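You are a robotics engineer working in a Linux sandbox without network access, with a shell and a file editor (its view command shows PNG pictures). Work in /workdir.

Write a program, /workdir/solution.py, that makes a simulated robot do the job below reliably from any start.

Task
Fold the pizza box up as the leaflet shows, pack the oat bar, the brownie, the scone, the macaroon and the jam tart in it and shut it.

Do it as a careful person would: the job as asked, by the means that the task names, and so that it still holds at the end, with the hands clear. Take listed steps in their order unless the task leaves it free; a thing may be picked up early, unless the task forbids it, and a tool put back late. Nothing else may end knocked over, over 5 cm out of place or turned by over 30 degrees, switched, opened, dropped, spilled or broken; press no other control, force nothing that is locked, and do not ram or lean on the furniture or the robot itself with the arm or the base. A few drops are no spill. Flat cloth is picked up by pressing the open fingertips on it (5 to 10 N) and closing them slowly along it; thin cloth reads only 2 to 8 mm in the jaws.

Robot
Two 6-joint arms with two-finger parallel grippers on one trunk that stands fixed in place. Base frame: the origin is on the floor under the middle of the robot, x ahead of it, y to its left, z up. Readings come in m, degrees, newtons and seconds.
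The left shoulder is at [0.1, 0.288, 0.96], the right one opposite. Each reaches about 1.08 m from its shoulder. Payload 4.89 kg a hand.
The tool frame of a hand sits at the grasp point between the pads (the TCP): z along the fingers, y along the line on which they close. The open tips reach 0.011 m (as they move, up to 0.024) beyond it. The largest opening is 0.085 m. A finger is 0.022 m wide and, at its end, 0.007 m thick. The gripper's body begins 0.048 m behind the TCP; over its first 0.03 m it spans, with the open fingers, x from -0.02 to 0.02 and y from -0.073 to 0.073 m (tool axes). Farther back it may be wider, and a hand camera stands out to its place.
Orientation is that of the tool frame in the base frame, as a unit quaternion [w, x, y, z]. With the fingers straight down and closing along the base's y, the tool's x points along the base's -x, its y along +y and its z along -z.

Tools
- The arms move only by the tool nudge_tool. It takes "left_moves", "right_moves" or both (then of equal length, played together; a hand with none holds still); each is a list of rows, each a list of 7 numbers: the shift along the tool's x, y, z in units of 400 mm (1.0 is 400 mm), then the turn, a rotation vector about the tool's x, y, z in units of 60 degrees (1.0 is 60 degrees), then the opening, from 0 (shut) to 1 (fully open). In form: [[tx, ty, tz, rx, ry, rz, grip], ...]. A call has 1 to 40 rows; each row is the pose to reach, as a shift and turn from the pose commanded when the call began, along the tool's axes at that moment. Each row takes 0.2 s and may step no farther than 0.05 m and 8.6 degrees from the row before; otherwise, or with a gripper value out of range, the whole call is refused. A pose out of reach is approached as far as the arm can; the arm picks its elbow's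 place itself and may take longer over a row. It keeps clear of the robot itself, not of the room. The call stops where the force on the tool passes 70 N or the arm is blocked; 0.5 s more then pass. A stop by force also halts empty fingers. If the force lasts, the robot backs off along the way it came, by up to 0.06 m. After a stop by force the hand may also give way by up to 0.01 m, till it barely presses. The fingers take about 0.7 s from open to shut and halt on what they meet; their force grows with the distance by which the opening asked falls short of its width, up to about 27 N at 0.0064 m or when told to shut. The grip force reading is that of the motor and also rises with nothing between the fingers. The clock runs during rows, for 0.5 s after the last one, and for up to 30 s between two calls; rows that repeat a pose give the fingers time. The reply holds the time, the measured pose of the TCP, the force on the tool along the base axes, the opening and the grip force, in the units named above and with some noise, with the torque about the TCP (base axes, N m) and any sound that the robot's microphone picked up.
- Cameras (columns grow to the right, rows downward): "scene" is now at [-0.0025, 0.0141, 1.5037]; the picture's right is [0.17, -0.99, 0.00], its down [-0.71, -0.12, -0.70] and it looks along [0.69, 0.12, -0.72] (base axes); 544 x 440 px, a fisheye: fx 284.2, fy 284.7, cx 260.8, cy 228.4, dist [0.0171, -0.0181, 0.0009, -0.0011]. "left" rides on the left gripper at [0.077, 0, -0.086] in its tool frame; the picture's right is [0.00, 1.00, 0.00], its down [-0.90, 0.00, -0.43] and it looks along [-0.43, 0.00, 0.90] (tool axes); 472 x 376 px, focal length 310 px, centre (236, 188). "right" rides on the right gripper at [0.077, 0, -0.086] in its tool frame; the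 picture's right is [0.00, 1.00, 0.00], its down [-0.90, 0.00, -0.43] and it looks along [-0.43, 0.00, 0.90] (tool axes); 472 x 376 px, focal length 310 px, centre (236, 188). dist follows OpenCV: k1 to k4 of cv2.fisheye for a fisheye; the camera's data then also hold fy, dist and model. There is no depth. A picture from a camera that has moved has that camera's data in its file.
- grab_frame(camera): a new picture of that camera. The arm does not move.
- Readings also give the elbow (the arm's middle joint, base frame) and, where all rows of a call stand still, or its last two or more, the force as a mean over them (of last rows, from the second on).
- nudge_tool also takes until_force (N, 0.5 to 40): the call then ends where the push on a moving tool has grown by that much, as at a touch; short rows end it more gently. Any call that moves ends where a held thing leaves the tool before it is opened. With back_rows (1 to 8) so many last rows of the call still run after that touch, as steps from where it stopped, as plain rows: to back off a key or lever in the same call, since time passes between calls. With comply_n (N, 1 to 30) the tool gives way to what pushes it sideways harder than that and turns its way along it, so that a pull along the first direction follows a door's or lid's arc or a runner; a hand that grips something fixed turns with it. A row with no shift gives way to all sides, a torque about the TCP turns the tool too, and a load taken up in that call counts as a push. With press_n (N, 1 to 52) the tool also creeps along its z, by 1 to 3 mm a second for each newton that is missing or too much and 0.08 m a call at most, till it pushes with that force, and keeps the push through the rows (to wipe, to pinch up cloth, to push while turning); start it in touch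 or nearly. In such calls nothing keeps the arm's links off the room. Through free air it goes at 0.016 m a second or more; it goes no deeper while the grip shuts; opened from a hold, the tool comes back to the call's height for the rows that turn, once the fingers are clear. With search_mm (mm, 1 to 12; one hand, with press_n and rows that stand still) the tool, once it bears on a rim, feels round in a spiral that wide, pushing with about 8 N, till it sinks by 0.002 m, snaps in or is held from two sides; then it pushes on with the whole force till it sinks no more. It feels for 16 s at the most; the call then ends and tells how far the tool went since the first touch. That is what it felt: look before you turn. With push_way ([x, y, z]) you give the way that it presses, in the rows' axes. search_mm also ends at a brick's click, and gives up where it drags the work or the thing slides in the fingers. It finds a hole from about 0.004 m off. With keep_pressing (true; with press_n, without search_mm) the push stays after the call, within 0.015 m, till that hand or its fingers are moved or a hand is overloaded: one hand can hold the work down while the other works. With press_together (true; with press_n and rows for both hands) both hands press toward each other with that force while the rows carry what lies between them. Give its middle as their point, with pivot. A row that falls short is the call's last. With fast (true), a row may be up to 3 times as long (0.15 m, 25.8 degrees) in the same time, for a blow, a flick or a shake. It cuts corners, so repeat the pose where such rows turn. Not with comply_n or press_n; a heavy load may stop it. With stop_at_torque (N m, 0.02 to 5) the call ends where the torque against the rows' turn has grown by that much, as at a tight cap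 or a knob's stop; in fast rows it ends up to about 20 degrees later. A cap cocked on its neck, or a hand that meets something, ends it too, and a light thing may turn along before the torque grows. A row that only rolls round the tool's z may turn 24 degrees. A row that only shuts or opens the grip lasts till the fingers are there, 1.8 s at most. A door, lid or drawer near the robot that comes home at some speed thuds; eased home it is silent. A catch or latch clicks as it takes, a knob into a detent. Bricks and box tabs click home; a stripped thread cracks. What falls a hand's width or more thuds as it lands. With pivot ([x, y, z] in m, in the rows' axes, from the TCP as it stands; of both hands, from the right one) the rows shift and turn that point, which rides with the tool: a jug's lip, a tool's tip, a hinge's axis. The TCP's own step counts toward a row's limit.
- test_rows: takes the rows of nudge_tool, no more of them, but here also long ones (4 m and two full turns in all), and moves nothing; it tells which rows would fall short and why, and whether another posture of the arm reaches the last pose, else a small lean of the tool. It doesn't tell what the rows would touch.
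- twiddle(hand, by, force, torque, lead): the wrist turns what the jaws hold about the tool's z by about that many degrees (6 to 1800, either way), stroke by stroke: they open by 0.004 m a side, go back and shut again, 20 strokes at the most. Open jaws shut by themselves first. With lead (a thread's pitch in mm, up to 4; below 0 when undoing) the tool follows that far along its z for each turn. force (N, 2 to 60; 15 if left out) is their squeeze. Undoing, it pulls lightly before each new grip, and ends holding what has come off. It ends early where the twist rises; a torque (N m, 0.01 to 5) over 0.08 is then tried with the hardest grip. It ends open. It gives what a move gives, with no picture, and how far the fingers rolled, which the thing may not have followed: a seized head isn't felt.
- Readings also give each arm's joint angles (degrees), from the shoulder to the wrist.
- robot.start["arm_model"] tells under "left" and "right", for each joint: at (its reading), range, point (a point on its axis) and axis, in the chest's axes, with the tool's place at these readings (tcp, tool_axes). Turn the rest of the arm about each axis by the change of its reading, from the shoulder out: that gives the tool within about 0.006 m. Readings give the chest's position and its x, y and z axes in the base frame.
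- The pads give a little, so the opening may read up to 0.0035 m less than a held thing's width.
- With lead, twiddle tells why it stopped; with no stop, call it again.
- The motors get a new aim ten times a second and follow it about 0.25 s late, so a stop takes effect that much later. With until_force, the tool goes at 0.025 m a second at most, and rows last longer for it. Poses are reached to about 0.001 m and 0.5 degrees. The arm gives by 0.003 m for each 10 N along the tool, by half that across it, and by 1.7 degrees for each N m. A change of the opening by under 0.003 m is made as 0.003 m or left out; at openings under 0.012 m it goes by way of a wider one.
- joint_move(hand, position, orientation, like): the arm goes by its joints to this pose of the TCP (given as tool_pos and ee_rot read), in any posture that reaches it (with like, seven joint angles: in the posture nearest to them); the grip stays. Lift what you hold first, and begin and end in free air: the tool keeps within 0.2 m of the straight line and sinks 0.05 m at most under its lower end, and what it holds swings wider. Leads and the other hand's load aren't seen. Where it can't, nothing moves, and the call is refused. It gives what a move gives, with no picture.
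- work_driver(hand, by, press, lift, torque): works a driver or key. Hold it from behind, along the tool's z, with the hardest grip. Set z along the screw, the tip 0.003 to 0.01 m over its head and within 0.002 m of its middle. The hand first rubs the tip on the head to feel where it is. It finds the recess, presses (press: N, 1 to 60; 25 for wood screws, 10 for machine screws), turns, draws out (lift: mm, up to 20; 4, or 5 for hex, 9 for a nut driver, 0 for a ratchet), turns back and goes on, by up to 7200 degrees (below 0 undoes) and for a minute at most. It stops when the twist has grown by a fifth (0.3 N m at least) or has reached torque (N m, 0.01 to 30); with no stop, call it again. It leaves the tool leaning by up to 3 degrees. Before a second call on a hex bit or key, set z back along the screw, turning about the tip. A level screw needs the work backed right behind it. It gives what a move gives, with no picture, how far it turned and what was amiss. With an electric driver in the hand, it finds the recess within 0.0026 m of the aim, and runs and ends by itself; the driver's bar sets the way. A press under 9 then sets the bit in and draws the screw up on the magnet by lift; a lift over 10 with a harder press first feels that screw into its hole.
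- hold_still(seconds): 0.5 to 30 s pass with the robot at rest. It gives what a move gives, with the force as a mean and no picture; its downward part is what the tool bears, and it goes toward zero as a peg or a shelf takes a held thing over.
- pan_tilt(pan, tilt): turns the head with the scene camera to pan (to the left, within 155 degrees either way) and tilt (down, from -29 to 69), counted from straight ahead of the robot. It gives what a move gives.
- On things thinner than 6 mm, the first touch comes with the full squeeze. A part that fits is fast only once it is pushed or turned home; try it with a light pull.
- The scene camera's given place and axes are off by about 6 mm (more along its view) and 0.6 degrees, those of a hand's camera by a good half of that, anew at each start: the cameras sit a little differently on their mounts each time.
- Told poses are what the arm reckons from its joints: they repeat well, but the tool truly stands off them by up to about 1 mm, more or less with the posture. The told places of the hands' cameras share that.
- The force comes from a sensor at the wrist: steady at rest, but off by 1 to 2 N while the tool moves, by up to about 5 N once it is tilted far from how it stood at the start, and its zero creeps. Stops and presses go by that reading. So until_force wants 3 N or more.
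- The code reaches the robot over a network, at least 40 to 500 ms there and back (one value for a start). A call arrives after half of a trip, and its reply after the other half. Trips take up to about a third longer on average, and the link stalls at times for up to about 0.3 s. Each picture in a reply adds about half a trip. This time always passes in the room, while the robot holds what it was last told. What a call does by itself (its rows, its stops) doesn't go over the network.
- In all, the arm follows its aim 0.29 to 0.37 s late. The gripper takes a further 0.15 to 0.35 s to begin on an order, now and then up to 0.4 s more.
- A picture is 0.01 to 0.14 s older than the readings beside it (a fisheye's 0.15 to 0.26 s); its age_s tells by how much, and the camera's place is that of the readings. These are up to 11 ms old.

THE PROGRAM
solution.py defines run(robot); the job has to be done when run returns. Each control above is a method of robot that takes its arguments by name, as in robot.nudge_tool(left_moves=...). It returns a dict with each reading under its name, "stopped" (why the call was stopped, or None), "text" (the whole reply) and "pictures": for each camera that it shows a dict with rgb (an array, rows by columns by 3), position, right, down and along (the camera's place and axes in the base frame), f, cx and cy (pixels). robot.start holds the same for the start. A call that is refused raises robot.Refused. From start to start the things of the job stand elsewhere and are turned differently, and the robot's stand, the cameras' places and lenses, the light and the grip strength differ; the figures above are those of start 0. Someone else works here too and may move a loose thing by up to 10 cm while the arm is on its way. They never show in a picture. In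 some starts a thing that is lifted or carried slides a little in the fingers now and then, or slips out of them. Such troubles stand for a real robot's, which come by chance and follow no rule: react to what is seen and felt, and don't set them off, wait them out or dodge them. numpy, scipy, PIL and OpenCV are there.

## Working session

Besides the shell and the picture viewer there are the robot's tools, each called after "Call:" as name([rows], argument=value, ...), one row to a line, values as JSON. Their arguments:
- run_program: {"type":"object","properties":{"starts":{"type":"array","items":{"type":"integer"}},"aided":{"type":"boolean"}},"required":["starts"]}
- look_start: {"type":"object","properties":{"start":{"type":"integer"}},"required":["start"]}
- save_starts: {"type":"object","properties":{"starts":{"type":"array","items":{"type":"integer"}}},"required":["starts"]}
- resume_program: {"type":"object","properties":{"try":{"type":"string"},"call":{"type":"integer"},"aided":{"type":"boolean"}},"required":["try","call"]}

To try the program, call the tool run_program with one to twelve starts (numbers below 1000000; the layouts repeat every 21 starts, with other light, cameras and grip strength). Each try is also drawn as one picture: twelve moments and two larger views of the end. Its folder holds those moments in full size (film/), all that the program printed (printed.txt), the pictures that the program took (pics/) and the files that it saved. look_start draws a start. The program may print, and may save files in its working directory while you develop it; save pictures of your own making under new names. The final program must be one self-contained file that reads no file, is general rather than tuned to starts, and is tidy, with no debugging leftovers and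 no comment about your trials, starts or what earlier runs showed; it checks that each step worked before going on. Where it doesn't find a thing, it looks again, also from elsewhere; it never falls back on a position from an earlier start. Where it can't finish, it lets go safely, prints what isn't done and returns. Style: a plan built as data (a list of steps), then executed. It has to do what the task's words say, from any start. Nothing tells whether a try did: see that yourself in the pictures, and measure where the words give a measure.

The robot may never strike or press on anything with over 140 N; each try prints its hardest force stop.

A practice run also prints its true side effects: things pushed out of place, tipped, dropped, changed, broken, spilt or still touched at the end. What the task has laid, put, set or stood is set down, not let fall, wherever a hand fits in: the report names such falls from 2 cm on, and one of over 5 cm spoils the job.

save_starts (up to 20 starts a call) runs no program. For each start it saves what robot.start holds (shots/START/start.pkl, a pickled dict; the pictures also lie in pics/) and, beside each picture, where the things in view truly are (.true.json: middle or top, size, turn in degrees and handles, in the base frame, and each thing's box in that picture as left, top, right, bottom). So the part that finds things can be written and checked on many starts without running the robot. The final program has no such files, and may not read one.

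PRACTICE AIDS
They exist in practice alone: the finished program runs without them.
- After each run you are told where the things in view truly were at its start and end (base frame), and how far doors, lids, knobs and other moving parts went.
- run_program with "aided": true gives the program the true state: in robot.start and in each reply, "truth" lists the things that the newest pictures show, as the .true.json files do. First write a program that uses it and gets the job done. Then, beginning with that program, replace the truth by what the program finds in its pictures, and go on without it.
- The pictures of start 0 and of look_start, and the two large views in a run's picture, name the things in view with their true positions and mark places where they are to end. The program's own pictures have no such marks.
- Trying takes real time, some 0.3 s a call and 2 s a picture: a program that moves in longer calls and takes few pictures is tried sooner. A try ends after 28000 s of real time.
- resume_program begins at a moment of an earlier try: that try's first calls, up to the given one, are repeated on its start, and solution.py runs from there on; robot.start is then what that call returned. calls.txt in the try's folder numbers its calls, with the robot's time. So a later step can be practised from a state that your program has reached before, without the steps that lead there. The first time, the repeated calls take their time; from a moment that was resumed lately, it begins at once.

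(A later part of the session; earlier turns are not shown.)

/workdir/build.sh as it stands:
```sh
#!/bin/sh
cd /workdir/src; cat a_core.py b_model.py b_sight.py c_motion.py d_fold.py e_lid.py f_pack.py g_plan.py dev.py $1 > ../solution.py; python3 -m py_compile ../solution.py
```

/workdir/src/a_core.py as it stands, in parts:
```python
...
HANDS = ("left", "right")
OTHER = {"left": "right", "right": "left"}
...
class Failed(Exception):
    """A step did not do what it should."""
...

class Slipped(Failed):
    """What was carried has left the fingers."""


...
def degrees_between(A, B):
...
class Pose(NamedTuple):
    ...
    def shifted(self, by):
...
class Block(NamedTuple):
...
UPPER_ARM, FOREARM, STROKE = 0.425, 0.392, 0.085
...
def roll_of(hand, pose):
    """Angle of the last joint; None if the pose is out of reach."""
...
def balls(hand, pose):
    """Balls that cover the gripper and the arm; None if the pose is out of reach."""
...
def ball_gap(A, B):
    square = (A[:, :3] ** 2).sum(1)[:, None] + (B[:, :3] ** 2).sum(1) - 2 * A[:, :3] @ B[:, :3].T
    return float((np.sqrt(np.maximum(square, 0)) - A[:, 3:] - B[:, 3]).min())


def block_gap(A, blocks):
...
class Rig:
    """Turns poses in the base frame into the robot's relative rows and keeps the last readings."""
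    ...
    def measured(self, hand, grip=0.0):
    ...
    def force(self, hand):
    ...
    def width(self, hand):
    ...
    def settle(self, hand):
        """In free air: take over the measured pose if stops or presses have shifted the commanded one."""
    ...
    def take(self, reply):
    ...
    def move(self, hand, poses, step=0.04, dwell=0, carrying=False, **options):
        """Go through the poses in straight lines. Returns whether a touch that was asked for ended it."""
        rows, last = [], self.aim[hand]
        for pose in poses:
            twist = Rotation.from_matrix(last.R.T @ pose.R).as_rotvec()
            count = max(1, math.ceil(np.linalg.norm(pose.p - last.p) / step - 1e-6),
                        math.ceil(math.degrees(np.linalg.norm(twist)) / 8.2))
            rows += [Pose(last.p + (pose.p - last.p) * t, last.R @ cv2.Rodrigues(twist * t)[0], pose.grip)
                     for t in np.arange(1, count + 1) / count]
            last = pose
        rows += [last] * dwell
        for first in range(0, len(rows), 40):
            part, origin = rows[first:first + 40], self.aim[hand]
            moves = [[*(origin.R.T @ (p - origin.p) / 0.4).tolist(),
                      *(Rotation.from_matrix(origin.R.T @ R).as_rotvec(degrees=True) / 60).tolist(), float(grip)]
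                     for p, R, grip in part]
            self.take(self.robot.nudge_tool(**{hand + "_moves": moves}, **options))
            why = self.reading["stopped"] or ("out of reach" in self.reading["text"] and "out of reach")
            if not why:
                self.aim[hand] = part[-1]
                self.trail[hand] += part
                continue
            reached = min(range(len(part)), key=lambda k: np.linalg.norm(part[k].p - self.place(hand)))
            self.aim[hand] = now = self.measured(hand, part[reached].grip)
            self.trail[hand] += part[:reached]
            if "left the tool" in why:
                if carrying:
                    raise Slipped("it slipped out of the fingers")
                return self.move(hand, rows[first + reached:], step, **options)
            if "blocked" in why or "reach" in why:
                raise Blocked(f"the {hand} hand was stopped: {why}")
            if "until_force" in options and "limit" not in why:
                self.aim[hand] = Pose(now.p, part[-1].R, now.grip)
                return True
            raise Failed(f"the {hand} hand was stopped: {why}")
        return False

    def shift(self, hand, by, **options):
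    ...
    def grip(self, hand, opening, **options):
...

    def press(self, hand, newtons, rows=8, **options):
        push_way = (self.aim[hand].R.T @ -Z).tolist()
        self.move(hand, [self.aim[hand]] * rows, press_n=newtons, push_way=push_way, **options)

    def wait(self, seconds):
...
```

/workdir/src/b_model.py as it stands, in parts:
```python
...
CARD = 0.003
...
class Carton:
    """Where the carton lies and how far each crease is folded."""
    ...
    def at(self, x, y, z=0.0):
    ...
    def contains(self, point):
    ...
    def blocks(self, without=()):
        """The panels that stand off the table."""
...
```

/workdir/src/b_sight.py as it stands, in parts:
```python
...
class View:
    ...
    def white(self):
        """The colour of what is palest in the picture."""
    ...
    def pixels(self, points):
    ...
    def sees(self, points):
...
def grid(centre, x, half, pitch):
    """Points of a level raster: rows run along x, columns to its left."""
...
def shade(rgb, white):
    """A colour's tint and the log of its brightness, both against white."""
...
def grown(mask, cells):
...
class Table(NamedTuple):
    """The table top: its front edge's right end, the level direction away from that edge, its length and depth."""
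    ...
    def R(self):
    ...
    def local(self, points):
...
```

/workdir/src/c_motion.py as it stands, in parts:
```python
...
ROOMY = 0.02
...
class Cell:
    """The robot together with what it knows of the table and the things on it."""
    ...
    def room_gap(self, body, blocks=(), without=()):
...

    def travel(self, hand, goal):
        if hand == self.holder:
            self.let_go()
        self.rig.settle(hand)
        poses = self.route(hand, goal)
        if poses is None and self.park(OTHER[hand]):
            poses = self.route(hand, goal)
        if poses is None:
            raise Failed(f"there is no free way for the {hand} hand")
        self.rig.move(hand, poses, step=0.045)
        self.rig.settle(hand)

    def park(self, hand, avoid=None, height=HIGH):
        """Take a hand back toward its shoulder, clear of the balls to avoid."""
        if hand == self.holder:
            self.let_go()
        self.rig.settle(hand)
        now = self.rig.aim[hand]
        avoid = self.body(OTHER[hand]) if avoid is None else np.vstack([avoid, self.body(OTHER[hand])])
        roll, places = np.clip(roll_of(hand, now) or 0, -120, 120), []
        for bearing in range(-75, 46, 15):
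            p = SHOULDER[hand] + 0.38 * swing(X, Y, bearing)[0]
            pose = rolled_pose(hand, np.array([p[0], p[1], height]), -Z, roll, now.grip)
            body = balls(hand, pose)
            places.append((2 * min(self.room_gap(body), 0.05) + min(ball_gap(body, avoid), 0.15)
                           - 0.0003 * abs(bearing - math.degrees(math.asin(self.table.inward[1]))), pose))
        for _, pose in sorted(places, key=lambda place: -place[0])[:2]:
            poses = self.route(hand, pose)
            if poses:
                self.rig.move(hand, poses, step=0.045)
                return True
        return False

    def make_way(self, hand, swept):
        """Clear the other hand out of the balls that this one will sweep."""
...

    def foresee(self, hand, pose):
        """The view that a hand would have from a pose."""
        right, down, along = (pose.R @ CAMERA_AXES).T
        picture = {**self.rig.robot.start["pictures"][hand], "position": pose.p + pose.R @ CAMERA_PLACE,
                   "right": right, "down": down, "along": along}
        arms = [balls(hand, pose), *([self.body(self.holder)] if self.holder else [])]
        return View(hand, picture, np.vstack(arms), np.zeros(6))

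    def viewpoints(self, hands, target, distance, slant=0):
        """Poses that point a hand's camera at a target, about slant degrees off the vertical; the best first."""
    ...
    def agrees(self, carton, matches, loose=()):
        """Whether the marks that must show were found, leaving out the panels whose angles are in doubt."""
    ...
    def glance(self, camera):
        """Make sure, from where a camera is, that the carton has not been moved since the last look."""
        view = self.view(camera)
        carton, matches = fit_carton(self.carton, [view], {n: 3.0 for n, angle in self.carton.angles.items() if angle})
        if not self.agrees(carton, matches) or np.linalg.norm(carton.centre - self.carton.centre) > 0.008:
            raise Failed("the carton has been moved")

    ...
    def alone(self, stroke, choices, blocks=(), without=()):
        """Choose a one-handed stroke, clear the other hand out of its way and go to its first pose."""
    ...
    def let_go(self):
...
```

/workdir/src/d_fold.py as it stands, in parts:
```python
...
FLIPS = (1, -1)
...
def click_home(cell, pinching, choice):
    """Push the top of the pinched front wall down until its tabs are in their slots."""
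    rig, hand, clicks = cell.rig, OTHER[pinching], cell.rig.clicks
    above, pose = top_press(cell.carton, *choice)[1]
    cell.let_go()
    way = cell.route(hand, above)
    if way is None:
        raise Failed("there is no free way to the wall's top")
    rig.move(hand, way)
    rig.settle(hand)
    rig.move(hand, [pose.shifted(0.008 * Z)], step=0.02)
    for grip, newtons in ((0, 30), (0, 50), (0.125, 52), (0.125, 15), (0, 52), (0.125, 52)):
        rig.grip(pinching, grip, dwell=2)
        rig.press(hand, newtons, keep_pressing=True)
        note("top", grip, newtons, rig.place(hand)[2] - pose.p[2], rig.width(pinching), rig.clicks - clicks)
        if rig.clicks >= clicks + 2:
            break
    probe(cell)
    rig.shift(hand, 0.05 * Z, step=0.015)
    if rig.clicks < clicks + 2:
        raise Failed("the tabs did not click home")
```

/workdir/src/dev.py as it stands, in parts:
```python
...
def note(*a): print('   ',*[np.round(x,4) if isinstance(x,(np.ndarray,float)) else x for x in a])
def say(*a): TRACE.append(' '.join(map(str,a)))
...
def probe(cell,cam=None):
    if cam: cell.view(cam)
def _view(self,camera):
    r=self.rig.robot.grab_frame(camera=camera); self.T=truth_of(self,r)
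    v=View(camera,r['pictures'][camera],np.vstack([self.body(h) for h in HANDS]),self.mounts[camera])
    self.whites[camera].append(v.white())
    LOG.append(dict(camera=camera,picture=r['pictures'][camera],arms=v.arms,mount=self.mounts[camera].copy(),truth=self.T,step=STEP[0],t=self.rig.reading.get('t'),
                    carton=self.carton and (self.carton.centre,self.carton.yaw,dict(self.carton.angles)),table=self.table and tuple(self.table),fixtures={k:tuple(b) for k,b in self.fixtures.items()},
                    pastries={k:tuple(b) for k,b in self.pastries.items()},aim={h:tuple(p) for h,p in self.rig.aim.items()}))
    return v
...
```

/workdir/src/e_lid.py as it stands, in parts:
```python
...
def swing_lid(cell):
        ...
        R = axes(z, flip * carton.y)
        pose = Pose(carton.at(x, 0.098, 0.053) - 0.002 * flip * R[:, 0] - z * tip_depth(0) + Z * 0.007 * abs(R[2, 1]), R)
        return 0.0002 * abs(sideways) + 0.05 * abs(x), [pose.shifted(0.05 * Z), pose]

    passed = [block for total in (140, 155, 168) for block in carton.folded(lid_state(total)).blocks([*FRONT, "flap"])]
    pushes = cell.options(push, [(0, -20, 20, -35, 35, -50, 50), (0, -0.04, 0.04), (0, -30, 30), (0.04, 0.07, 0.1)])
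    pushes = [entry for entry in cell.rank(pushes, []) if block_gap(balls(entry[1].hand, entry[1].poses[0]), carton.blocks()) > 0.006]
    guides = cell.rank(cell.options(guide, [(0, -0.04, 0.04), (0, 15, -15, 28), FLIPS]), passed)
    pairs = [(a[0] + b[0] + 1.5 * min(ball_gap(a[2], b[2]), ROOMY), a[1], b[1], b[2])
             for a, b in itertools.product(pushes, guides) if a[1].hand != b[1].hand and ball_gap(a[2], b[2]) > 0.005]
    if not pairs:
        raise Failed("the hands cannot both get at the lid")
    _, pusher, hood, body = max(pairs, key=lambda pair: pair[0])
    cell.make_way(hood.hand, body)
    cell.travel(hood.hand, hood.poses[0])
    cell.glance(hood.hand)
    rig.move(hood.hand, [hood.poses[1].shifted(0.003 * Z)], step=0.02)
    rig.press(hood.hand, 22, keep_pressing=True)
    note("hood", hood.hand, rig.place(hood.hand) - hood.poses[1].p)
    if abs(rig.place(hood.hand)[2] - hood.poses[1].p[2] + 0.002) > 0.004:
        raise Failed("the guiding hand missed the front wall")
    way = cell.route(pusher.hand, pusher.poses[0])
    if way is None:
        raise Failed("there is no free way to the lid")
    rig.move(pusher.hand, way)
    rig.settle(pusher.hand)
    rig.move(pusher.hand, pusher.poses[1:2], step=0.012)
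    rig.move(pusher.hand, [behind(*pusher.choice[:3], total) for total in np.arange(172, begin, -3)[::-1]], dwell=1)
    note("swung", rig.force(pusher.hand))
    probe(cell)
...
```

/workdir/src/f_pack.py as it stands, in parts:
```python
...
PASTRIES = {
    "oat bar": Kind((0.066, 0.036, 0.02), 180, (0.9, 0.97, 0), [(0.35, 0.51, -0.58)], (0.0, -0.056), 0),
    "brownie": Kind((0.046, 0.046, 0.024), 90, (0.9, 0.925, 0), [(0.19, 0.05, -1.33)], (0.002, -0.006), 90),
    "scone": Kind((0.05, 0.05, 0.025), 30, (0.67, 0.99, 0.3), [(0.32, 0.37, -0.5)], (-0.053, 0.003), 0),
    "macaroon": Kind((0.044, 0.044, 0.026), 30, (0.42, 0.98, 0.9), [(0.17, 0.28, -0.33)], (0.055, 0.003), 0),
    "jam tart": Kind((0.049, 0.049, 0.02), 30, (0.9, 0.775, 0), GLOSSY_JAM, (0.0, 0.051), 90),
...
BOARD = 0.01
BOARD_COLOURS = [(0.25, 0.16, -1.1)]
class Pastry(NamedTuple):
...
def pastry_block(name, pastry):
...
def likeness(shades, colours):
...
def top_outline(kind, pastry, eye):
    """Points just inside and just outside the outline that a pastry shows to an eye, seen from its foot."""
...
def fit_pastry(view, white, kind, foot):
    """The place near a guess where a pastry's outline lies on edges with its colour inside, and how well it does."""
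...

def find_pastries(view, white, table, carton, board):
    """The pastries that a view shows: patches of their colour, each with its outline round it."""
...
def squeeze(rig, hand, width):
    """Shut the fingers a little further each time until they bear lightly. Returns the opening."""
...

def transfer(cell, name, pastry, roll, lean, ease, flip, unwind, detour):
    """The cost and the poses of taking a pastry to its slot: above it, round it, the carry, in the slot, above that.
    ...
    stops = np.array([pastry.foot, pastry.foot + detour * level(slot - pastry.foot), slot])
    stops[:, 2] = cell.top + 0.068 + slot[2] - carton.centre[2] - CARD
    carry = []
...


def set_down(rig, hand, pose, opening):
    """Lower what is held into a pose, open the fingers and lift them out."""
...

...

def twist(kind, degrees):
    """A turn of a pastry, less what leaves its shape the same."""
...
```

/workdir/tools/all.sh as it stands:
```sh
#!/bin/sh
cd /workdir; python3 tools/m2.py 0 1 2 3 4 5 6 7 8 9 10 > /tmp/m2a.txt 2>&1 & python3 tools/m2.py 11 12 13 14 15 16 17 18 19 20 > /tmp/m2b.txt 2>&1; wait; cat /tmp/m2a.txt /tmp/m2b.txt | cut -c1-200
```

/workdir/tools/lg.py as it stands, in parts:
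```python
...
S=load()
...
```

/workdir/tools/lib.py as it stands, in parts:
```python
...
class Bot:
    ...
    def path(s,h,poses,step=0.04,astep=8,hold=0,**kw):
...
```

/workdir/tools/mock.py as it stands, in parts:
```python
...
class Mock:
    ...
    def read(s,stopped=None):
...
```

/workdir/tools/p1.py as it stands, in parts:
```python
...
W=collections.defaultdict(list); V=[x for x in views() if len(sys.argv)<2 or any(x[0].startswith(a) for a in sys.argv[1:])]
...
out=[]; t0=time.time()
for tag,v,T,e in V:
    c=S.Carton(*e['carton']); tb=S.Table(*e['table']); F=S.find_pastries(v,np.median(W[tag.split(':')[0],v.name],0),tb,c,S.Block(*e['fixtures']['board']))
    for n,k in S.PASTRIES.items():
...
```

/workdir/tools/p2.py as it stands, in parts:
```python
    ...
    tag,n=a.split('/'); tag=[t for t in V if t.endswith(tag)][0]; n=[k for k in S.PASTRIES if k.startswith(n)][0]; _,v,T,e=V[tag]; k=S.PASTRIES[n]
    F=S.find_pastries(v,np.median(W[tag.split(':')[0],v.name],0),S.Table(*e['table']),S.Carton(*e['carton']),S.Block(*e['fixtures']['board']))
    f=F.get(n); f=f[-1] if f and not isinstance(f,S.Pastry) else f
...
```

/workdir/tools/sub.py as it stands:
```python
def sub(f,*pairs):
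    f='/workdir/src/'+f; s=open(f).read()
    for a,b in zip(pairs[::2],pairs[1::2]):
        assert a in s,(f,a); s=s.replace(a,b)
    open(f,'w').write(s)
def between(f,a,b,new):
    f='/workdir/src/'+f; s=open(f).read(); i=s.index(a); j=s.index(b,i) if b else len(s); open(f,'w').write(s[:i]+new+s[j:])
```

```bash
cd /workdir && python3 - <<'E'
import sys; sys.path.insert(0,'tools')
from sub import *
between('f_pack.py','def find_pastries(','def transfer(','''def rate_pastries(view, white, table, carton, board):
    """Patches of a view that have a pastry's colour, each with how well its outline fits; the likeliest first."""
    pitch, top = 0.003, table.corner[2]
    points = grid(table.corner + table.R @ (table.depth / 2, table.length / 2, 0.028), table.inward,
                  (table.depth / 2 + 0.02, table.length / 2), pitch)
    seen = view.sees(points) & (np.linalg.norm(points - view.place, axis=-1) < 0.42)
    shades = shade(cv2.blur(view.at(view.pixels(points)), (3, 3)), white)
    radius = np.linalg.norm(grid(np.zeros(3), X, (0.045, 0.045), pitch), axis=-1)
    core, ring = (mask / mask.sum() for mask in (abs(radius - 0.013) < 0.005, abs(radius - 0.04) < 0.006))
    wood = cv2.filter2D(1.0 * (likeness(shades, BOARD_COLOURS) > 0.35), -1, ring)
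    whole, rated = grown(seen, -6) & (table.local(points)[..., 0] < table.depth - 0.02), []
    for name, kind in PASTRIES.items():
        scores = cv2.filter2D(likeness(shades, kind.colours), -1, core - 0.7 * ring) * whole
        for _ in range(4):
            k = np.unravel_index(scores.argmax(), scores.shape)
            if scores[k] < 0.1:
                break
            on_board = wood[k] > 0.3 or (np.abs((points[k] - board.centre) @ board.R) < board.half)[:2].all()
            floor = top + (CARD if carton.contains(points[k]) else BOARD * on_board)
            ray = points[k] - view.place
            foot = view.place + ray * (floor + 0.8 * kind.size[2] - view.place[2]) / ray[2]
            edges, pastry = fit_pastry(view, white, kind, np.array([*foot[:2], floor]))
            if shows(view, name, pastry):
                rated.append((edges + 0.5 * scores[k], edges, name, pastry))
            scores[np.linalg.norm(points - points[k], axis=-1) < 0.03] = 0
    return [entry[1:] for entry in sorted(rated, key=lambda entry: -entry[0])]


def shows(view, name, pastry):
    return view.sees(pastry.foot + top_outline(PASTRIES[name], pastry, view.place)[1]).mean() > 0.9


def spot_pastries(cell, hand):
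    """Bring the pastries' places up to date from where a hand is. Returns those that it sees."""
    view, found = cell.view(hand), {}
    for edges, name, pastry in rate_pastries(view, cell.white(hand), cell.table, cell.carton, cell.fixtures["board"]):
        if edges > 0.42 and name not in found and all(np.linalg.norm(pastry.foot - other.foot) > 0.03 for other in found.values()):
            found[name] = pastry
    probe_pastries(cell, found)
    cell.pastries = {name: pastry for name, pastry in cell.pastries.items() if not shows(view, name, pastry)} | found
    return found


def seek(cell, name):
    """Look for a pastry where it was last, then on the board, in the box and all along the table."""
    table = cell.table
    places = [cell.pastries[name].foot] * 2 if name in cell.pastries else []
    places += [cell.fixtures["board"].centre, cell.carton.centre]
    places += [table.corner + table.R @ (depth, along, 0) for along in np.arange(table.length - 0.18, 0.3, -0.2)
               for depth in (0.12, 0.3)]
    for place in places:
        for _, option, body in cell.viewpoints(HANDS, np.array([*place[:2], cell.top + 0.02]), 0.3):
            now = cell.rig.aim[option.hand]
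            if np.linalg.norm(now.p - option.poses[0].p) > 0.04 or degrees_between(now.R, option.poses[0].R) > 40:
                cell.make_way(option.hand, body)
                cell.travel(option.hand, option.poses[0])
                if name in spot_pastries(cell, option.hand):
                    return cell.pastries[name]
                break
    raise Failed(f"the {name} was not found")


''')
between('f_pack.py','def set_down(','def twist(','''def set_down(rig, hand, pose):
    """Lower what is held into a pose, open the fingers as far as that has them and lift them out."""
    rig.move(hand, [pose.shifted(0.034 * Z)], step=0.015, carrying=True)
    rig.move(hand, [pose], step=0.003, until_force=4, carrying=True)
    note("down", rig.place(hand) - pose.p, rig.force(hand))
    if rig.place(hand)[2] > pose.p[2] + 0.012:
        raise Failed("something is in the place where it should go")
    rig.grip(hand, pose.grip, dwell=2)
    rig.shift(hand, 0.09 * Z, step=0.02)


def move_pastry(cell, name):
    rig, kind, pastry = cell.rig, PASTRIES[name], cell.pastries[name]
    others = [pastry_block(other, found) for other, found in cell.pastries.items() if other != name]
    choices = [range(0, 360, min(kind.turns, 90)), (0, -12, 12, -24, 24, -34, 34, -43, 43), (0, 12, 22), FLIPS, (0, 1), (0, 0.15)]
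    hand, choice, _, _ = cell.alone(lambda _, *choice: transfer(cell, name, pastry, *choice), choices,
                                    cell.carton.blocks() + others, without=["board"])
    edges, near = fit_pastry(cell.view(hand), cell.white(hand), kind, pastry.foot)
    turned = twist(kind, near.yaw - pastry.yaw)
    note("pack", name, hand, choice, round(edges, 2), near.foot - pastry.foot, turned)
    if edges < 0.33 or np.linalg.norm(near.foot - pastry.foot) > 0.01 or abs(turned) > 12:
        raise Failed(f"the {name} is not where it was")
    above, take, *carry, put, _ = transfer(cell, name, Pastry((pastry.foot + near.foot) / 2, pastry.yaw + turned / 2), *choice)[1]
    rig.move(hand, [above, take.shifted(0.034 * Z)], step=0.02)
    if rig.move(hand, [take], step=0.002, until_force=3.5):
        raise Failed(f"the fingers came down on the {name}")
    if not rig.squeeze(hand, carry[0].grip, 5):
        raise Failed(f"the {name} is not between the fingers")
    rig.trail[hand].clear()
    try:
        rig.move(hand, carry, step=0.02, carrying=True)
        rig.keep_hold(hand)
        probe(cell, hand)
        cell.glance("scene")
        set_down(rig, hand, put)
    except Slipped:
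        raise
    except Failed:
        rig.move(hand, [pose for pose in reversed(rig.trail[hand]) if pose.p[2] > carry[0].p[2] - 0.005], step=0.02, carrying=True)
        set_down(rig, hand, take)
        raise
    finally:
        rig.trail[hand].clear()
        cell.pastries[name] = Pastry(np.array([*rig.place(hand)[:2], cell.top]), 0.0)


''')
sub('f_pack.py','cell.top + 0.068 + slot[2]','cell.top + 0.064 + slot[2]')
sub('a_core.py','''            rows += [Pose(last.p + (pose.p - last.p) * t, last.R @ cv2.Rodrigues(twist * t)[0], pose.grip)
''','''            grip = self.aim[hand].grip if carrying else pose.grip
            rows += [Pose(last.p + (pose.p - last.p) * t, last.R @ cv2.Rodrigues(twist * t)[0], grip)
''','''        rows += [last] * dwell''','''        rows += rows[-1:] * dwell''',
'''                if carrying:
                    raise Slipped("it slipped out of the fingers")
                return self.move(hand, rows[first + reached:], step, **options)
''','''                if carrying:
                    self.keep_hold(hand)
                return self.move(hand, rows[first + reached:], step, carrying=carrying, **options)
            if "limit" in why:
                self.aim[OTHER[hand]] = self.measured(OTHER[hand], self.aim[OTHER[hand]].grip)
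''','''    def press(self, hand''','''    def squeeze(self, hand, opening, steps):
        """Shut the fingers from an opening on, a little further each time, until they bear lightly."""
        for step in range(steps):
            self.grip(hand, opening - step * 0.0031 / STROKE)
            forces = []
            for _ in range(3):
                self.wait(0.5)
                forces.append(self.reading[hand + "_finger_force"])
            say("squeeze", round(self.aim[hand].grip * STROKE, 4), self.width(hand), forces)
            if np.median(forces) > 1.8:
                return True
        return False

    def keep_hold(self, hand):
        if not self.squeeze(hand, self.aim[hand].grip, 3):
            raise Slipped("it slipped out of the fingers")

    def press(self, hand''')
sub('c_motion.py','''    def foresee(self''','''    def white(self, camera):
        return np.median(self.whites[camera], 0)

    def foresee(self''','''        if not self.agrees(carton, matches) or np.linalg.norm(carton.centre - self.carton.centre) > 0.008:
''','''        shift = np.linalg.norm(carton.centre - self.carton.centre)
        say("     glance", camera, self.agrees(carton, matches), round(shift, 4))
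        if not self.agrees(carton, matches) or shift > (0.012 if camera == "scene" else 0.008):
''')
sub('dev.py','def _view(self','''def probe_pastries(cell,found):
    T=getattr(cell,'T',{})
    say('     spot',len(LOG)-1,{n:(((p.foot-[*T[n]['centre'][:2],T[n]['foot_top_z'][0]])*1000).round().tolist() if n in T else '?') for n,p in found.items()},'missed',[n for n in PASTRIES if n in T and n not in found])
def _view(self''')
s=open('/workdir/tools/p1.py').read()
s=s.replace("F=S.find_pastries(v,np.median(W[tag.split(':')[0],v.name],0),tb,c,S.Block(*e['fixtures']['board']))","F=found(v,np.median(W[tag.split(':')[0],v.name],0),e)")
open('/workdir/tools/p1.py','w').write(s)
s=open('/workdir/tools/p2.py').read()
s=s.replace("F=S.find_pastries(v,np.median(W[tag.split(':')[0],v.name],0),S.Table(*e['table']),S.Carton(*e['carton']),S.Block(*e['fixtures']['board']))","F=found(v,np.median(W[tag.split(':')[0],v.name],0),e)")
open('/workdir/tools/p2.py','w').write(s)
open('/workdir/tools/pdata.py','a').write('''def found(v,white,e):
    F={}
    for edges,n,p in S.rate_pastries(v,white,S.Table(*e['table']),S.Carton(*e['carton']),S.Block(*e['fixtures']['board'])):
        if n not in F and all(np.linalg.norm(p.foot-o[2].foot)>0.03 for o in F.values()): F[n]=(edges,edges,p)
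    return F
''')
E
grep -n "limit" runs/*/trace.txt | head -5; cat tools/mock.py tools/m2.py
```

```text
runs/036_start20/trace.txt:37:61 143.2 left lift_edge<fold_up n6  p[0.5459, -0.2496, 0.7608] F[1.0, 0.1, 0.6] w0.0 g31.4 oF[-4.0, -1.0, 6.0] stopped in row 5 (right hand): the force on the tool passed its limit at 70 N (the readings are from after the stop); the commanded pose is now the measured one 
runs/042_start20/trace.txt:635:513 1426.9 right swing_lid<shut_lid n40  p[0.5977, -0.3754, 0.8542] F[-4.8, 1.3, 5.8] w0.0 g26.2 oF[-0.0, 3.0, 6.0] stopped in row 32 (left hand): the force on the tool passed its limit at 70 N (the readings are from after the stop); the commanded pose is now the measured one 
runs/044_start20/trace.txt:27:525 1440.5 right swing_lid<swing_lid<shut_lid n5  p[0.61, -0.3649, 0.8576] F[-5.2, -2.1, 3.7] w0.0 g33.7 oF[-3.0, 8.0, 17.0] stopped in row 4 (right hand): the force on the tool passed its limit at 74 N (the readings are from after the stop); the commanded pose is now the measured one 
import numpy as np, pickle, sys, time, importlib.util
from scipy.spatial.transform import Rotation as Rot
def load():
    sp=importlib.util.spec_from_file_location('sol','/workdir/solution.py'); m=importlib.util.module_from_spec(sp); sp.loader.exec_module(m); return m
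class Mock:
    class Refused(Exception): pass
    def __init__(s,start=10,poses=None):
        s.start=pickle.load(open(f'/workdir/shots/{start}/start.pkl','rb')); s.t=0; s.n=0; s.P={}; s.f={'left':[0,0,0],'right':[0,0,0]}
        for h in('left','right'):
            w,x,y,z=s.start[h+'_ee_rot']; s.P[h]=[np.array(s.start[h+'_tool_pos']),Rot.from_quat([x,y,z,w]).as_matrix(),1.0]
        if poses:
            s.P.update({h:list(v) for h,v in poses.items()}); s.start={**s.start,**s.read()}
    def read(s,stopped=None):
        r={'t':s.t,'stopped':stopped,'text':'','pictures':{}}; s.n+=1
        for h,(p,R,g) in s.P.items():
            x,y,z,w=Rot.from_matrix(R).as_quat(); r.update({h+'_tool_pos':list(p),h+'_ee_rot':[w,x,y,z],h+'_force':s.f[h],h+'_moment':[0,0,0],h+'_gripper_width':max(g*0.085,0.003),h+'_finger_force':0,h+'_joint angles':[0]*7})
        return r
    def nudge_tool(s,left_moves=None,right_moves=None,until_force=None,press_n=None,**kw):
        for h,rows in(('left',left_moves),('right',right_moves)):
            if not rows: continue
            assert len(rows)<=40; p0,R0,_=s.P[h]; p,R=p0,R0
            for r in rows[:max(1,len(rows)//2)] if until_force else rows:
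                q=p0+R0@np.array(r[:3])*0.4; Q=R0@Rot.from_rotvec(np.array(r[3:6])*60,degrees=True).as_matrix()
                assert np.linalg.norm(q-p)<0.05 and Rot.from_matrix(R.T@Q).magnitude()<np.radians(8.6) and 0<=r[6]<=1,(r,np.linalg.norm(q-p))
                p,R=q,Q; s.t+=0.2
            s.P[h]=[p,R,r[6]]; s.f[h]=[0,0,press_n or 0]
        s.t+=0.8; return s.read('touch' if until_force else None)
    def hold_still(s,seconds): s.t+=seconds; return s.read()
    def grab_frame(s,camera): return s.read()
    def pan_tilt(s,**k): return s.read()
"""Kinematic dry run of the whole plan: real scene picture for the room, perfect looks."""
import sys; sys.path.insert(0,'/workdir/tools')
from mock import *
from cam import truth
import io,contextlib
def go(i,verbose):
    S=load(); X,Y,Z=np.eye(3); r=Mock(i); T=truth(i); S.TRUTH.update(T)
    arms0=np.vstack([S.balls(h,S.Rig(r).aim[h]) for h in S.HANDS]); scene=S.View('scene',r.start['pictures']['scene'],arms0,np.zeros(6))
    b=T['pizza box']; true=S.Carton([*b['centre'][:2],0.74],(b['yaw'])%360-180)
    S.head_view=lambda cell,p:scene; S.search_carton=lambda *a:(0.2,true)
    S.fit_carton=lambda c,*a,**k:(c,[]); S.Cell.view=lambda s,c:None; S.note=lambda *a:None
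    ft=S.find_table
    def table(v,c):
        t=ft(v,c); L=max(t.length,1.18) if i%21 in(3,16,17,19,14) else t.length
        if i%21==3: return S.Table(t.corner+t.R[:,1]*(t.length+0.1-1.18),t.inward,1.18,t.depth)
        return t._replace(length=L)
    S.find_table=table; S.feel_table=(lambda f:lambda c:(f(c),0.74)[1])(S.feel_table)
    counts=[]
    def fit(s,view,watch):
        h=s.last; v=s.foresee(h,s.rig.aim[h]); a,b=s.telling(s.carton,v,S.contour(s.carton,v)); counts.append((int(a.sum()),int(b.sum()))); return True
    S.Cell.fit=fit; S.Cell.glance=lambda s,h:None
    tr=S.Cell.travel
    def travel(s,h,g): s.last=h; tr(s,h,g)
    S.Cell.travel=travel
    P={n:S.Pastry(np.array([*T[n]['centre'][:2],0.75]),T[n]['yaw']) for n in S.PASTRIES}
    def spot(cell,h): cell.pastries=dict(P); return P
    S.spot_pastries=spot; S.probe=lambda *a:None; mp=S.move_pastry
    def move_pastry(cell,n): mp(cell,n); k=S.PASTRIES[n]; P[n]=S.Pastry(cell.carton.at(*k.slot,0.003),cell.carton.yaw+k.heading)
    S.move_pastry=move_pastry
    nudge=r.nudge_tool
    def nud(until_force=None,**k):
        rows=k.get('left_moves') or k.get('right_moves'); h='left' if 'left_moves' in k else 'right'
        fn=[f.function for f in __import__('inspect').stack(0)[1:5]]
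        touch=until_force and ('lift_edge' in fn or 'feel_table' in fn) and 'together' not in fn and 'hold' not in fn
        z0=r.P[h][0].copy(); out=nudge(until_force=until_force if touch else None,**k)
        if not k.get('press_n'):
            f=np.array([0,0,0.])
            if fn[0]=='move' and fn[1] in ('along_arc','push_over','raise_front','raise_lid') and not touch and (fn[1]!='raise_lid' or len(rows)>15): f=np.array([0,0,9.])
            r.f[h]=list(f); out=r.read(out['stopped'])
        elif k['press_n']>=50: out['text']='heard: click, click'
        elif k['press_n']==22: r.P[h][0]=r.P[h][0]-0.005*Z; out=r.read()
        if 'roll_wall' in fn: out[h+'_gripper_width']=0.0092
        out[h+'_finger_force']=3
        return out
    r.nudge_tool=nud
    info=[]; team=S.Cell.team
    def team2(s,*a):
        o,hold,body=team(s,*a); sw=np.vstack(S.sweep(o.hand,o.poses)); info.append(f"{o.hand[0]}{o.choice}{'H' if hold else 'k'}{S.ball_gap(sw,body)*1000:.0f}"); return o,hold,body
    S.Cell.team=team2; alone=S.Cell.alone
    def alone2(s,st,ch,blocks=(),without=()):
        o=alone(s,st,ch,blocks,without); g=min(s.room_gap(b,blocks,without) for b in S.sweep(o.hand,o.poses)); info.append(f"{o.hand[0]}{o.choice}g{g*1000:.0f}"); return o
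    S.Cell.alone=alone2
    cell=S.Cell(r); t0=time.time()
    import os,pickle
    FROM=os.environ.get('FROM'); f=f'/tmp/m2_{i}.pkl'; snaps=pickle.load(open(f,'rb')) if FROM else {}
    for st in S.PLAN:
        if FROM:
            if not st.says.startswith(FROM): continue
            FROM=None; d,PP,P0=snaps[st.says]; S.restore(cell,d); r.P=PP; cell.rig.reading=r.read(); P.update({k:S.Pastry(*v) for k,v in P0.items()})
            if os.environ.get('DIAG'): exec(open(os.environ['DIAG']).read(),{**vars(S),'cell':cell,'S':S,'P':P,'st':st,'i':i}); return
        import copy; snaps[st.says]=(S.snapshot(cell),copy.deepcopy(r.P),{k:tuple(v) for k,v in P.items()}); pickle.dump(snaps,open(f,'wb'))
        t1=time.time(); info.clear(); n=len(counts)
        try: st.action(cell,*st.arguments)
        except S.Failed as e: print(i,'FAILED',st.says,e,info); return
        if verbose: print(f"T{r.t:.0f} cpu{time.time()-t1:.1f}",st.says,*info,counts[n:])
    print(i,'ok sim',round(r.t),'calls',r.n,'cpu',round(time.time()-t0),'looks',len(counts),'weakest',sorted(counts,key=min)[:3])
for a in sys.argv[1:]: go(int(a.rstrip('v')),a.endswith('v'))
```

```bash
cd /workdir && python3 - <<'E'
import sys; sys.path.insert(0,'tools')
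from sub import *
sub('a_core.py','''    return float((np.sqrt(np.maximum(square, 0)) - A[:, 3:] - B[:, 3]).min())''','''    a, b = (radii + 0.004 * (radii > 0.042) for radii in (A[:, 3], B[:, 3]))
    return float((np.sqrt(np.maximum(square, 0)) - a[:, None] - b).min())''')
s=open('/workdir/tools/m2.py').read()
s=s.replace("S.spot_pastries=spot;","S.spot_pastries=spot; S.fit_pastry=lambda v,w,k,f:(1,[p for p in P.values() if np.allclose(p.foot,f)][0]); S.Cell.white=lambda s,h:None; S.Rig.squeeze=lambda s,h,o,n:(s.grip(h,o),True)[1];")
open('/workdir/tools/m2.py','w').write(s)
E
./build.sh && time tools/all.sh
```

```text
0 ok sim 1055 calls 690 cpu 40 looks 37 weakest [(10, 57), (10, 65), (11, 63)]
1 ok sim 1038 calls 686 cpu 44 looks 37 weakest [(7, 87), (8, 61), (10, 61)]
2 ok sim 1058 calls 692 cpu 40 looks 37 weakest [(10, 65), (11, 63), (11, 74)]
3 ok sim 1083 calls 714 cpu 34 looks 39 weakest [(3, 59), (7, 57), (10, 49)]
4 ok sim 1065 calls 692 cpu 38 looks 37 weakest [(10, 64), (11, 64), (11, 74)]
5 ok sim 1072 calls 688 cpu 40 looks 37 weakest [(10, 65), (11, 64), (12, 57)]
6 ok sim 1048 calls 686 cpu 43 looks 37 weakest [(7, 88), (8, 63), (11, 63)]
7 ok sim 1039 calls 688 cpu 44 looks 37 weakest [(6, 64), (9, 58), (10, 60)]
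8 ok sim 1056 calls 692 cpu 40 looks 37 weakest [(10, 64), (11, 65), (11, 74)]
9 ok sim 1025 calls 686 cpu 40 looks 37 weakest [(9, 65), (11, 67), (14, 51)]
10 ok sim 1051 calls 688 cpu 43 looks 37 weakest [(8, 57), (8, 64), (10, 61)]
11 ok sim 1062 calls 690 cpu 40 looks 37 weakest [(9, 66), (10, 56), (11, 59)]
12 ok sim 1012 calls 679 cpu 44 looks 37 weakest [(7, 88), (8, 64), (11, 63)]
13 ok sim 1051 calls 688 cpu 43 looks 37 weakest [(9, 58), (9, 64), (11, 61)]
14 ok sim 1155 calls 744 cpu 32 looks 39 weakest [(9, 60), (9, 60), (9, 60)]
15 ok sim 1044 calls 690 cpu 38 looks 37 weakest [(10, 65), (11, 57), (11, 63)]
16 FAILED shut the lid there is no free way to the lid []
17 ok sim 1059 calls 690 cpu 39 looks 37 weakest [(10, 65), (11, 62), (12, 57)]
18 ok sim 1071 calls 690 cpu 37 looks 37 weakest [(10, 65), (11, 57), (11, 64)]
19 ok sim 1077 calls 692 cpu 40 looks 37 weakest [(10, 65), (11, 62), (13, 57)]
20 ok sim 1115 calls 716 cpu 34 looks 39 weakest [(5, 62), (6, 96), (8, 59)]
real	7m28.180s
user	13m41.726s
sys	0m0.708s
```

```bash
cd /workdir && cat > /tmp/d.py <<'E'
import itertools
orig=Cell.route
def route(self,hand,goal):
    r=orig(self,hand,goal); b=balls(hand,goal)
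    print('route',hand,'from',self.rig.aim[hand].p.round(3),'to',goal.p.round(3),goal.R[:,2].round(2),'roll',round(roll_of(hand,self.rig.aim[hand]) or 0),round(roll_of(hand,goal)),'gaps',round(self.room_gap(b),3),round(block_gap(b,self.carton.blocks()),3),round(ball_gap(b,self.body(OTHER[hand])),3),round(b[:8,2].min()-self.top-0.02,3),'->',r and len(r))
    return r
Cell.route=route
try: st.action(cell)
except Failed as e: print(e)
E
for i in 16 14 20 3; do echo $i; FROM='shut' DIAG=/tmp/d.py python3 tools/m2.py $i; done
```

```text
16
route right from [ 0.716 -0.242  0.952] to [ 0.617 -0.27   0.952] [-0. -0. -1.] roll 103 20 gaps 0.1 0.125 0.353 0.185 -> 13
route right from [ 0.617 -0.27   0.952] to [ 0.733 -0.167  0.867] [-0.1  -0.49 -0.87] roll 20 159 gaps 0.086 0.048 0.229 0.085 -> 21
route left from [0.329 0.151 1.04 ] to [ 0.487 -0.415  0.794] [ 0.9   0.18 -0.41] roll 97 -35 gaps 0.024 0.01 0.116 0.019 -> None
there is no free way to the lid
14
route right from [ 0.594 -0.378  0.952] to [ 0.462 -0.369  0.932] [ 0.31 -0.   -0.95] roll 98 48 gaps 0.1 0.098 0.375 0.152 -> 8
route left from [0.329 0.151 1.04 ] to [ 0.641 -0.334  0.867] [-0.12 -0.48 -0.87] roll 96 98 gaps 0.097 0.048 0.084 0.085 -> 18
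route right from [ 0.462 -0.369  0.932] to [ 0.395 -0.589  0.794] [ 0.65  0.65 -0.41] roll 48 -122 gaps 0.007 0.013 0.308 0.019 -> 42
route right from [ 0.537 -0.447  0.879] to [ 0.465 -0.462  0.929] [ 0.2   0.24 -0.95] roll -49 -36 gaps 0.1 0.12 0.198 0.15 -> 3
20
route right from [ 0.713 -0.259  0.952] to [ 0.614 -0.284  0.952] [-0. -0. -1.] roll 103 20 gaps 0.1 0.125 0.355 0.185 -> 13
route left from [0.329 0.151 1.04 ] to [ 0.76  -0.212  0.867] [-0.12 -0.48 -0.87] roll 96 110 gaps 0.071 0.048 0.073 0.085 -> 17
route right from [ 0.614 -0.284  0.952] to [ 0.514 -0.467  0.794] [ 0.65  0.65 -0.41] roll 20 -146 gaps 0.007 0.013 0.308 0.019 -> 47
route left from [ 0.795 -0.176  0.865] to [ 0.72  -0.168  0.922] [-0.05 -0.31 -0.95] roll 114 80 gaps 0.1 0.114 0.116 0.15 -> 6
3
route right from [ 0.72  -0.241  0.952] to [ 0.621 -0.268  0.952] [-0. -0. -1.] roll 103 20 gaps 0.1 0.125 0.343 0.185 -> 13
route left from [0.329 0.151 1.04 ] to [ 0.767 -0.193  0.867] [-0.11 -0.48 -0.87] roll 9 111 gaps 0.072 0.048 0.075 0.085 -> 17
route right from [ 0.621 -0.268  0.952] to [ 0.523 -0.45   0.794] [ 0.64  0.65 -0.41] roll 20 -140 gaps 0.007 0.013 0.308 0.019 -> 31
route right from [ 0.664 -0.307  0.879] to [ 0.65  -0.392  0.922] [ 0.14  0.28 -0.95] roll -84 -91 gaps 0.1 0.118 0.229 0.15 -> 3
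```

```bash
cd /workdir && python3 - <<'E'
import sys; sys.path.insert(0,'tools')
from sub import *
sub('e_lid.py','''    _, pusher, hood, body = max(pairs, key=lambda pair: pair[0])
    cell.make_way(hood.hand, body)
    cell.travel(hood.hand, hood.poses[0])
    cell.glance(hood.hand)
''','''    _, pusher, hood, swept = max(pairs, key=lambda pair: pair[0])
    cell.make_way(pusher.hand, swept)
    cell.travel(pusher.hand, pusher.poses[0])
    cell.join(hood.hand, hood.poses[0])
    cell.glance(hood.hand)
''','''    way = cell.route(pusher.hand, pusher.poses[0])
    if way is None:
        raise Failed("there is no free way to the lid")
    rig.move(pusher.hand, way)
    rig.settle(pusher.hand)
''','','a[1], b[1], b[2])','a[1], b[1], a[2])')
sub('d_fold.py','''    way = cell.route(hand, above)
    if way is None:
        raise Failed("there is no free way to the wall's top")
    rig.move(hand, way)
    rig.settle(hand)
''','''    cell.join(hand, above)
''')
between('c_motion.py','    def travel(self','    def park(self','''    def join(self, hand, goal):
        """Go to a pose while the other hand stays where it is."""
        self.rig.settle(hand)
        poses = self.route(hand, goal)
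        if poses is None:
            raise NoWay(f"there is no free way for the {hand} hand")
        self.rig.move(hand, poses, step=0.045)
        self.rig.settle(hand)

    def travel(self, hand, goal):
        if hand == self.holder:
            self.let_go()
        try:
            self.join(hand, goal)
        except NoWay:
            self.park(OTHER[hand])
            self.join(hand, goal)

''')
sub('a_core.py','''class Slipped(''','''class NoWay(Failed):
    """No route was found that keeps clear of everything."""


class Slipped(''')
E
./build.sh; for i in 16 14 20 3; do echo $i; FROM='shut' DIAG=/tmp/d.py python3 tools/m2.py $i; done; FROM='shut' python3 tools/m2.py 0 1 2 4 5 6 7 8 9 10 11 12 13 15 17 18 19 | cut -c1-60
```

```text
16
route right from [ 0.716 -0.242  0.952] to [ 0.617 -0.27   0.952] [-0. -0. -1.] roll 103 20 gaps 0.1 0.125 0.353 0.185 -> 13
route right from [ 0.617 -0.27   0.952] to [ 0.427 -0.518  1.04 ] [-0. -0. -1.] roll 20 20 gaps 0.1 0.122 0.356 0.273 -> 10
route left from [0.329 0.151 1.04 ] to [ 0.487 -0.415  0.794] [ 0.9   0.18 -0.41] roll 97 -35 gaps 0.024 0.01 0.041 0.019 -> None
route right from [ 0.427 -0.518  1.04 ] to [ 0.389 -0.61   1.24 ] [-0. -0. -1.] roll 20 20 gaps 0.062 0.233 0.348 0.473 -> 7
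route left from [0.329 0.151 1.04 ] to [ 0.487 -0.415  0.794] [ 0.9   0.18 -0.41] roll 97 -35 gaps 0.024 0.01 0.02 0.019 -> None
there is no free way for the left hand
14
route right from [ 0.594 -0.378  0.952] to [ 0.462 -0.369  0.932] [ 0.31 -0.   -0.95] roll 98 48 gaps 0.1 0.098 0.375 0.152 -> 8
route right from [ 0.462 -0.369  0.932] to [ 0.395 -0.589  0.794] [ 0.65  0.65 -0.41] roll 48 -122 gaps 0.007 0.013 0.465 0.019 -> 35
route left from [0.329 0.151 1.04 ] to [ 0.641 -0.334  0.867] [-0.12 -0.48 -0.87] roll 96 98 gaps 0.097 0.048 0.313 0.085 -> 18
route right from [ 0.537 -0.447  0.879] to [ 0.465 -0.462  0.929] [ 0.2   0.24 -0.95] roll -49 -36 gaps 0.1 0.12 0.198 0.15 -> 3
20
route right from [ 0.713 -0.259  0.952] to [ 0.614 -0.284  0.952] [-0. -0. -1.] roll 103 20 gaps 0.1 0.125 0.355 0.185 -> 13
route right from [ 0.614 -0.284  0.952] to [ 0.514 -0.467  0.794] [ 0.65  0.65 -0.41] roll 20 -146 gaps 0.007 0.013 0.417 0.019 -> 47
route left from [0.329 0.151 1.04 ] to [ 0.76  -0.212  0.867] [-0.12 -0.48 -0.87] roll 96 110 gaps 0.071 0.048 0.313 0.085 -> 17
route left from [ 0.795 -0.176  0.865] to [ 0.72  -0.168  0.922] [-0.05 -0.31 -0.95] roll 114 80 gaps 0.1 0.114 0.116 0.15 -> 6
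3
route right from [ 0.72  -0.241  0.952] to [ 0.621 -0.268  0.952] [-0. -0. -1.] roll 103 20 gaps 0.1 0.125 0.343 0.185 -> 13
route right from [ 0.621 -0.268  0.952] to [ 0.523 -0.45   0.794] [ 0.64  0.65 -0.41] roll 20 -140 gaps 0.007 0.013 0.39 0.019 -> 31
route left from [0.329 0.151 1.04 ] to [ 0.767 -0.193  0.867] [-0.11 -0.48 -0.87] roll 9 111 gaps 0.072 0.048 0.313 0.085 -> 17
route right from [ 0.664 -0.307  0.879] to [ 0.65  -0.392  0.922] [ 0.14  0.28 -0.95] roll -84 -91 gaps 0.1 0.118 0.229 0.15 -> 3
0 ok sim 56 calls 32 cpu 2 looks 2 weakest [(51, 119), (91, 
1 ok sim 55 calls 32 cpu 2 looks 2 weakest [(52, 116), (90, 
2 ok sim 59 calls 32 cpu 2 looks 2 weakest [(52, 118), (89, 
4 ok sim 59 calls 32 cpu 2 looks 2 weakest [(50, 118), (64, 
5 ok sim 58 calls 32 cpu 2 looks 2 weakest [(51, 121), (89, 
6 ok sim 52 calls 32 cpu 2 looks 2 weakest [(50, 61), (95, 8
7 ok sim 53 calls 32 cpu 2 looks 2 weakest [(51, 114), (92, 
8 ok sim 57 calls 32 cpu 2 looks 2 weakest [(52, 117), (79, 
9 ok sim 55 calls 32 cpu 2 looks 2 weakest [(51, 116), (74, 
10 ok sim 55 calls 32 cpu 2 looks 2 weakest [(53, 115), (87,
11 ok sim 56 calls 32 cpu 2 looks 2 weakest [(46, 119), (75,
12 ok sim 52 calls 32 cpu 2 looks 2 weakest [(49, 60), (73, 
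13 ok sim 55 calls 32 cpu 2 looks 2 weakest [(52, 117), (95,
15 ok sim 55 calls 32 cpu 2 looks 2 weakest [(50, 121), (75,
17 ok sim 58 calls 32 cpu 2 looks 2 weakest [(51, 122), (88,
18 ok sim 58 calls 32 cpu 2 looks 2 weakest [(50, 121), (90,
19 ok sim 56 calls 32 cpu 2 looks 2 weakest [(53, 118), (87,
```

```bash
cd /workdir && python3 - <<'E'
import sys; sys.path.insert(0,'tools')
from sub import *
between('e_lid.py','    pairs = [(a[0] + b[0]','    cell.make_way(pusher.hand','''    pairs = []
    for score, pusher, swept in pushes:
        gaps = [(other, hood, ball_gap(swept, body)) for other, hood, body in guides if hood.hand != pusher.hand]
        pairs += sorted(((score + other + 1.5 * min(gap, ROOMY), pusher, hood, swept) for other, hood, gap in gaps if gap > 0.005),
                        key=lambda pair: -pair[0])[:1]
    for _, pusher, hood, swept in sorted(pairs, key=lambda pair: -pair[0]):
        if cell.route(pusher.hand, pusher.poses[0]):
            break
    else:
        raise Failed("the hands cannot both get at the lid")
''')
E
./build.sh; for i in 16 14 20 3; do echo $i; FROM='shut' DIAG=/tmp/d.py python3 tools/m2.py $i; done;
cat > src/exp.py <<'E'
ATTEMPTS=3
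PLAN=[s for s in PLAN if s.action in (survey,pack)]
E
./build.sh exp.py
```

```text
16
route right from [ 0.716 -0.242  0.952] to [ 0.617 -0.27   0.952] [-0. -0. -1.] roll 103 20 gaps 0.1 0.125 0.353 0.185 -> 13
route left from [0.329 0.151 1.04 ] to [ 0.487 -0.415  0.794] [ 0.9   0.18 -0.41] roll 97 -35 gaps 0.024 0.01 0.109 0.019 -> 25
route right from [ 0.617 -0.27   0.952] to [ 0.427 -0.518  1.04 ] [-0. -0. -1.] roll 20 20 gaps 0.1 0.122 0.356 0.273 -> 10
route left from [0.329 0.151 1.04 ] to [ 0.487 -0.415  0.794] [ 0.9   0.18 -0.41] roll 97 -35 gaps 0.024 0.01 0.041 0.019 -> None
route right from [ 0.427 -0.518  1.04 ] to [ 0.389 -0.61   1.24 ] [-0. -0. -1.] roll 20 20 gaps 0.062 0.233 0.348 0.473 -> 7
route left from [0.329 0.151 1.04 ] to [ 0.487 -0.415  0.794] [ 0.9   0.18 -0.41] roll 97 -35 gaps 0.024 0.01 0.02 0.019 -> None
there is no free way for the left hand
14
route right from [ 0.594 -0.378  0.952] to [ 0.462 -0.369  0.932] [ 0.31 -0.   -0.95] roll 98 48 gaps 0.1 0.098 0.375 0.152 -> 8
route right from [ 0.462 -0.369  0.932] to [ 0.395 -0.589  0.794] [ 0.65  0.65 -0.41] roll 48 -122 gaps 0.007 0.013 0.465 0.019 -> 35
route right from [ 0.462 -0.369  0.932] to [ 0.395 -0.589  0.794] [ 0.65  0.65 -0.41] roll 48 -122 gaps 0.007 0.013 0.465 0.019 -> 35
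route left from [0.329 0.151 1.04 ] to [ 0.641 -0.334  0.867] [-0.12 -0.48 -0.87] roll 96 98 gaps 0.097 0.048 0.313 0.085 -> 18
route right from [ 0.537 -0.447  0.879] to [ 0.465 -0.462  0.929] [ 0.2   0.24 -0.95] roll -49 -36 gaps 0.1 0.12 0.198 0.15 -> 3
20
route right from [ 0.713 -0.259  0.952] to [ 0.614 -0.284  0.952] [-0. -0. -1.] roll 103 20 gaps 0.1 0.125 0.355 0.185 -> 13
route right from [ 0.614 -0.284  0.952] to [ 0.514 -0.467  0.794] [ 0.65  0.65 -0.41] roll 20 -146 gaps 0.007 0.013 0.417 0.019 -> 47
route right from [ 0.614 -0.284  0.952] to [ 0.514 -0.467  0.794] [ 0.65  0.65 -0.41] roll 20 -146 gaps 0.007 0.013 0.417 0.019 -> 32
route left from [0.329 0.151 1.04 ] to [ 0.76  -0.212  0.867] [-0.12 -0.48 -0.87] roll 96 110 gaps 0.071 0.048 0.313 0.085 -> 17
route left from [ 0.795 -0.176  0.865] to [ 0.72  -0.168  0.922] [-0.05 -0.31 -0.95] roll 114 80 gaps 0.1 0.114 0.116 0.15 -> 6
3
route right from [ 0.72  -0.241  0.952] to [ 0.621 -0.268  0.952] [-0. -0. -1.] roll 103 20 gaps 0.1 0.125 0.343 0.185 -> 13
route right from [ 0.621 -0.268  0.952] to [ 0.523 -0.45   0.794] [ 0.64  0.65 -0.41] roll 20 -140 gaps 0.007 0.013 0.39 0.019 -> 31
route right from [ 0.621 -0.268  0.952] to [ 0.523 -0.45   0.794] [ 0.64  0.65 -0.41] roll 20 -140 gaps 0.007 0.013 0.39 0.019 -> 34
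route left from [0.329 0.151 1.04 ] to [ 0.767 -0.193  0.867] [-0.11 -0.48 -0.87] roll 9 111 gaps 0.072 0.048 0.313 0.085 -> 17
route right from [ 0.664 -0.307  0.879] to [ 0.65  -0.392  0.922] [ 0.14  0.28 -0.95] roll -84 -91 gaps 0.1 0.118 0.229 0.15 -> 3
```

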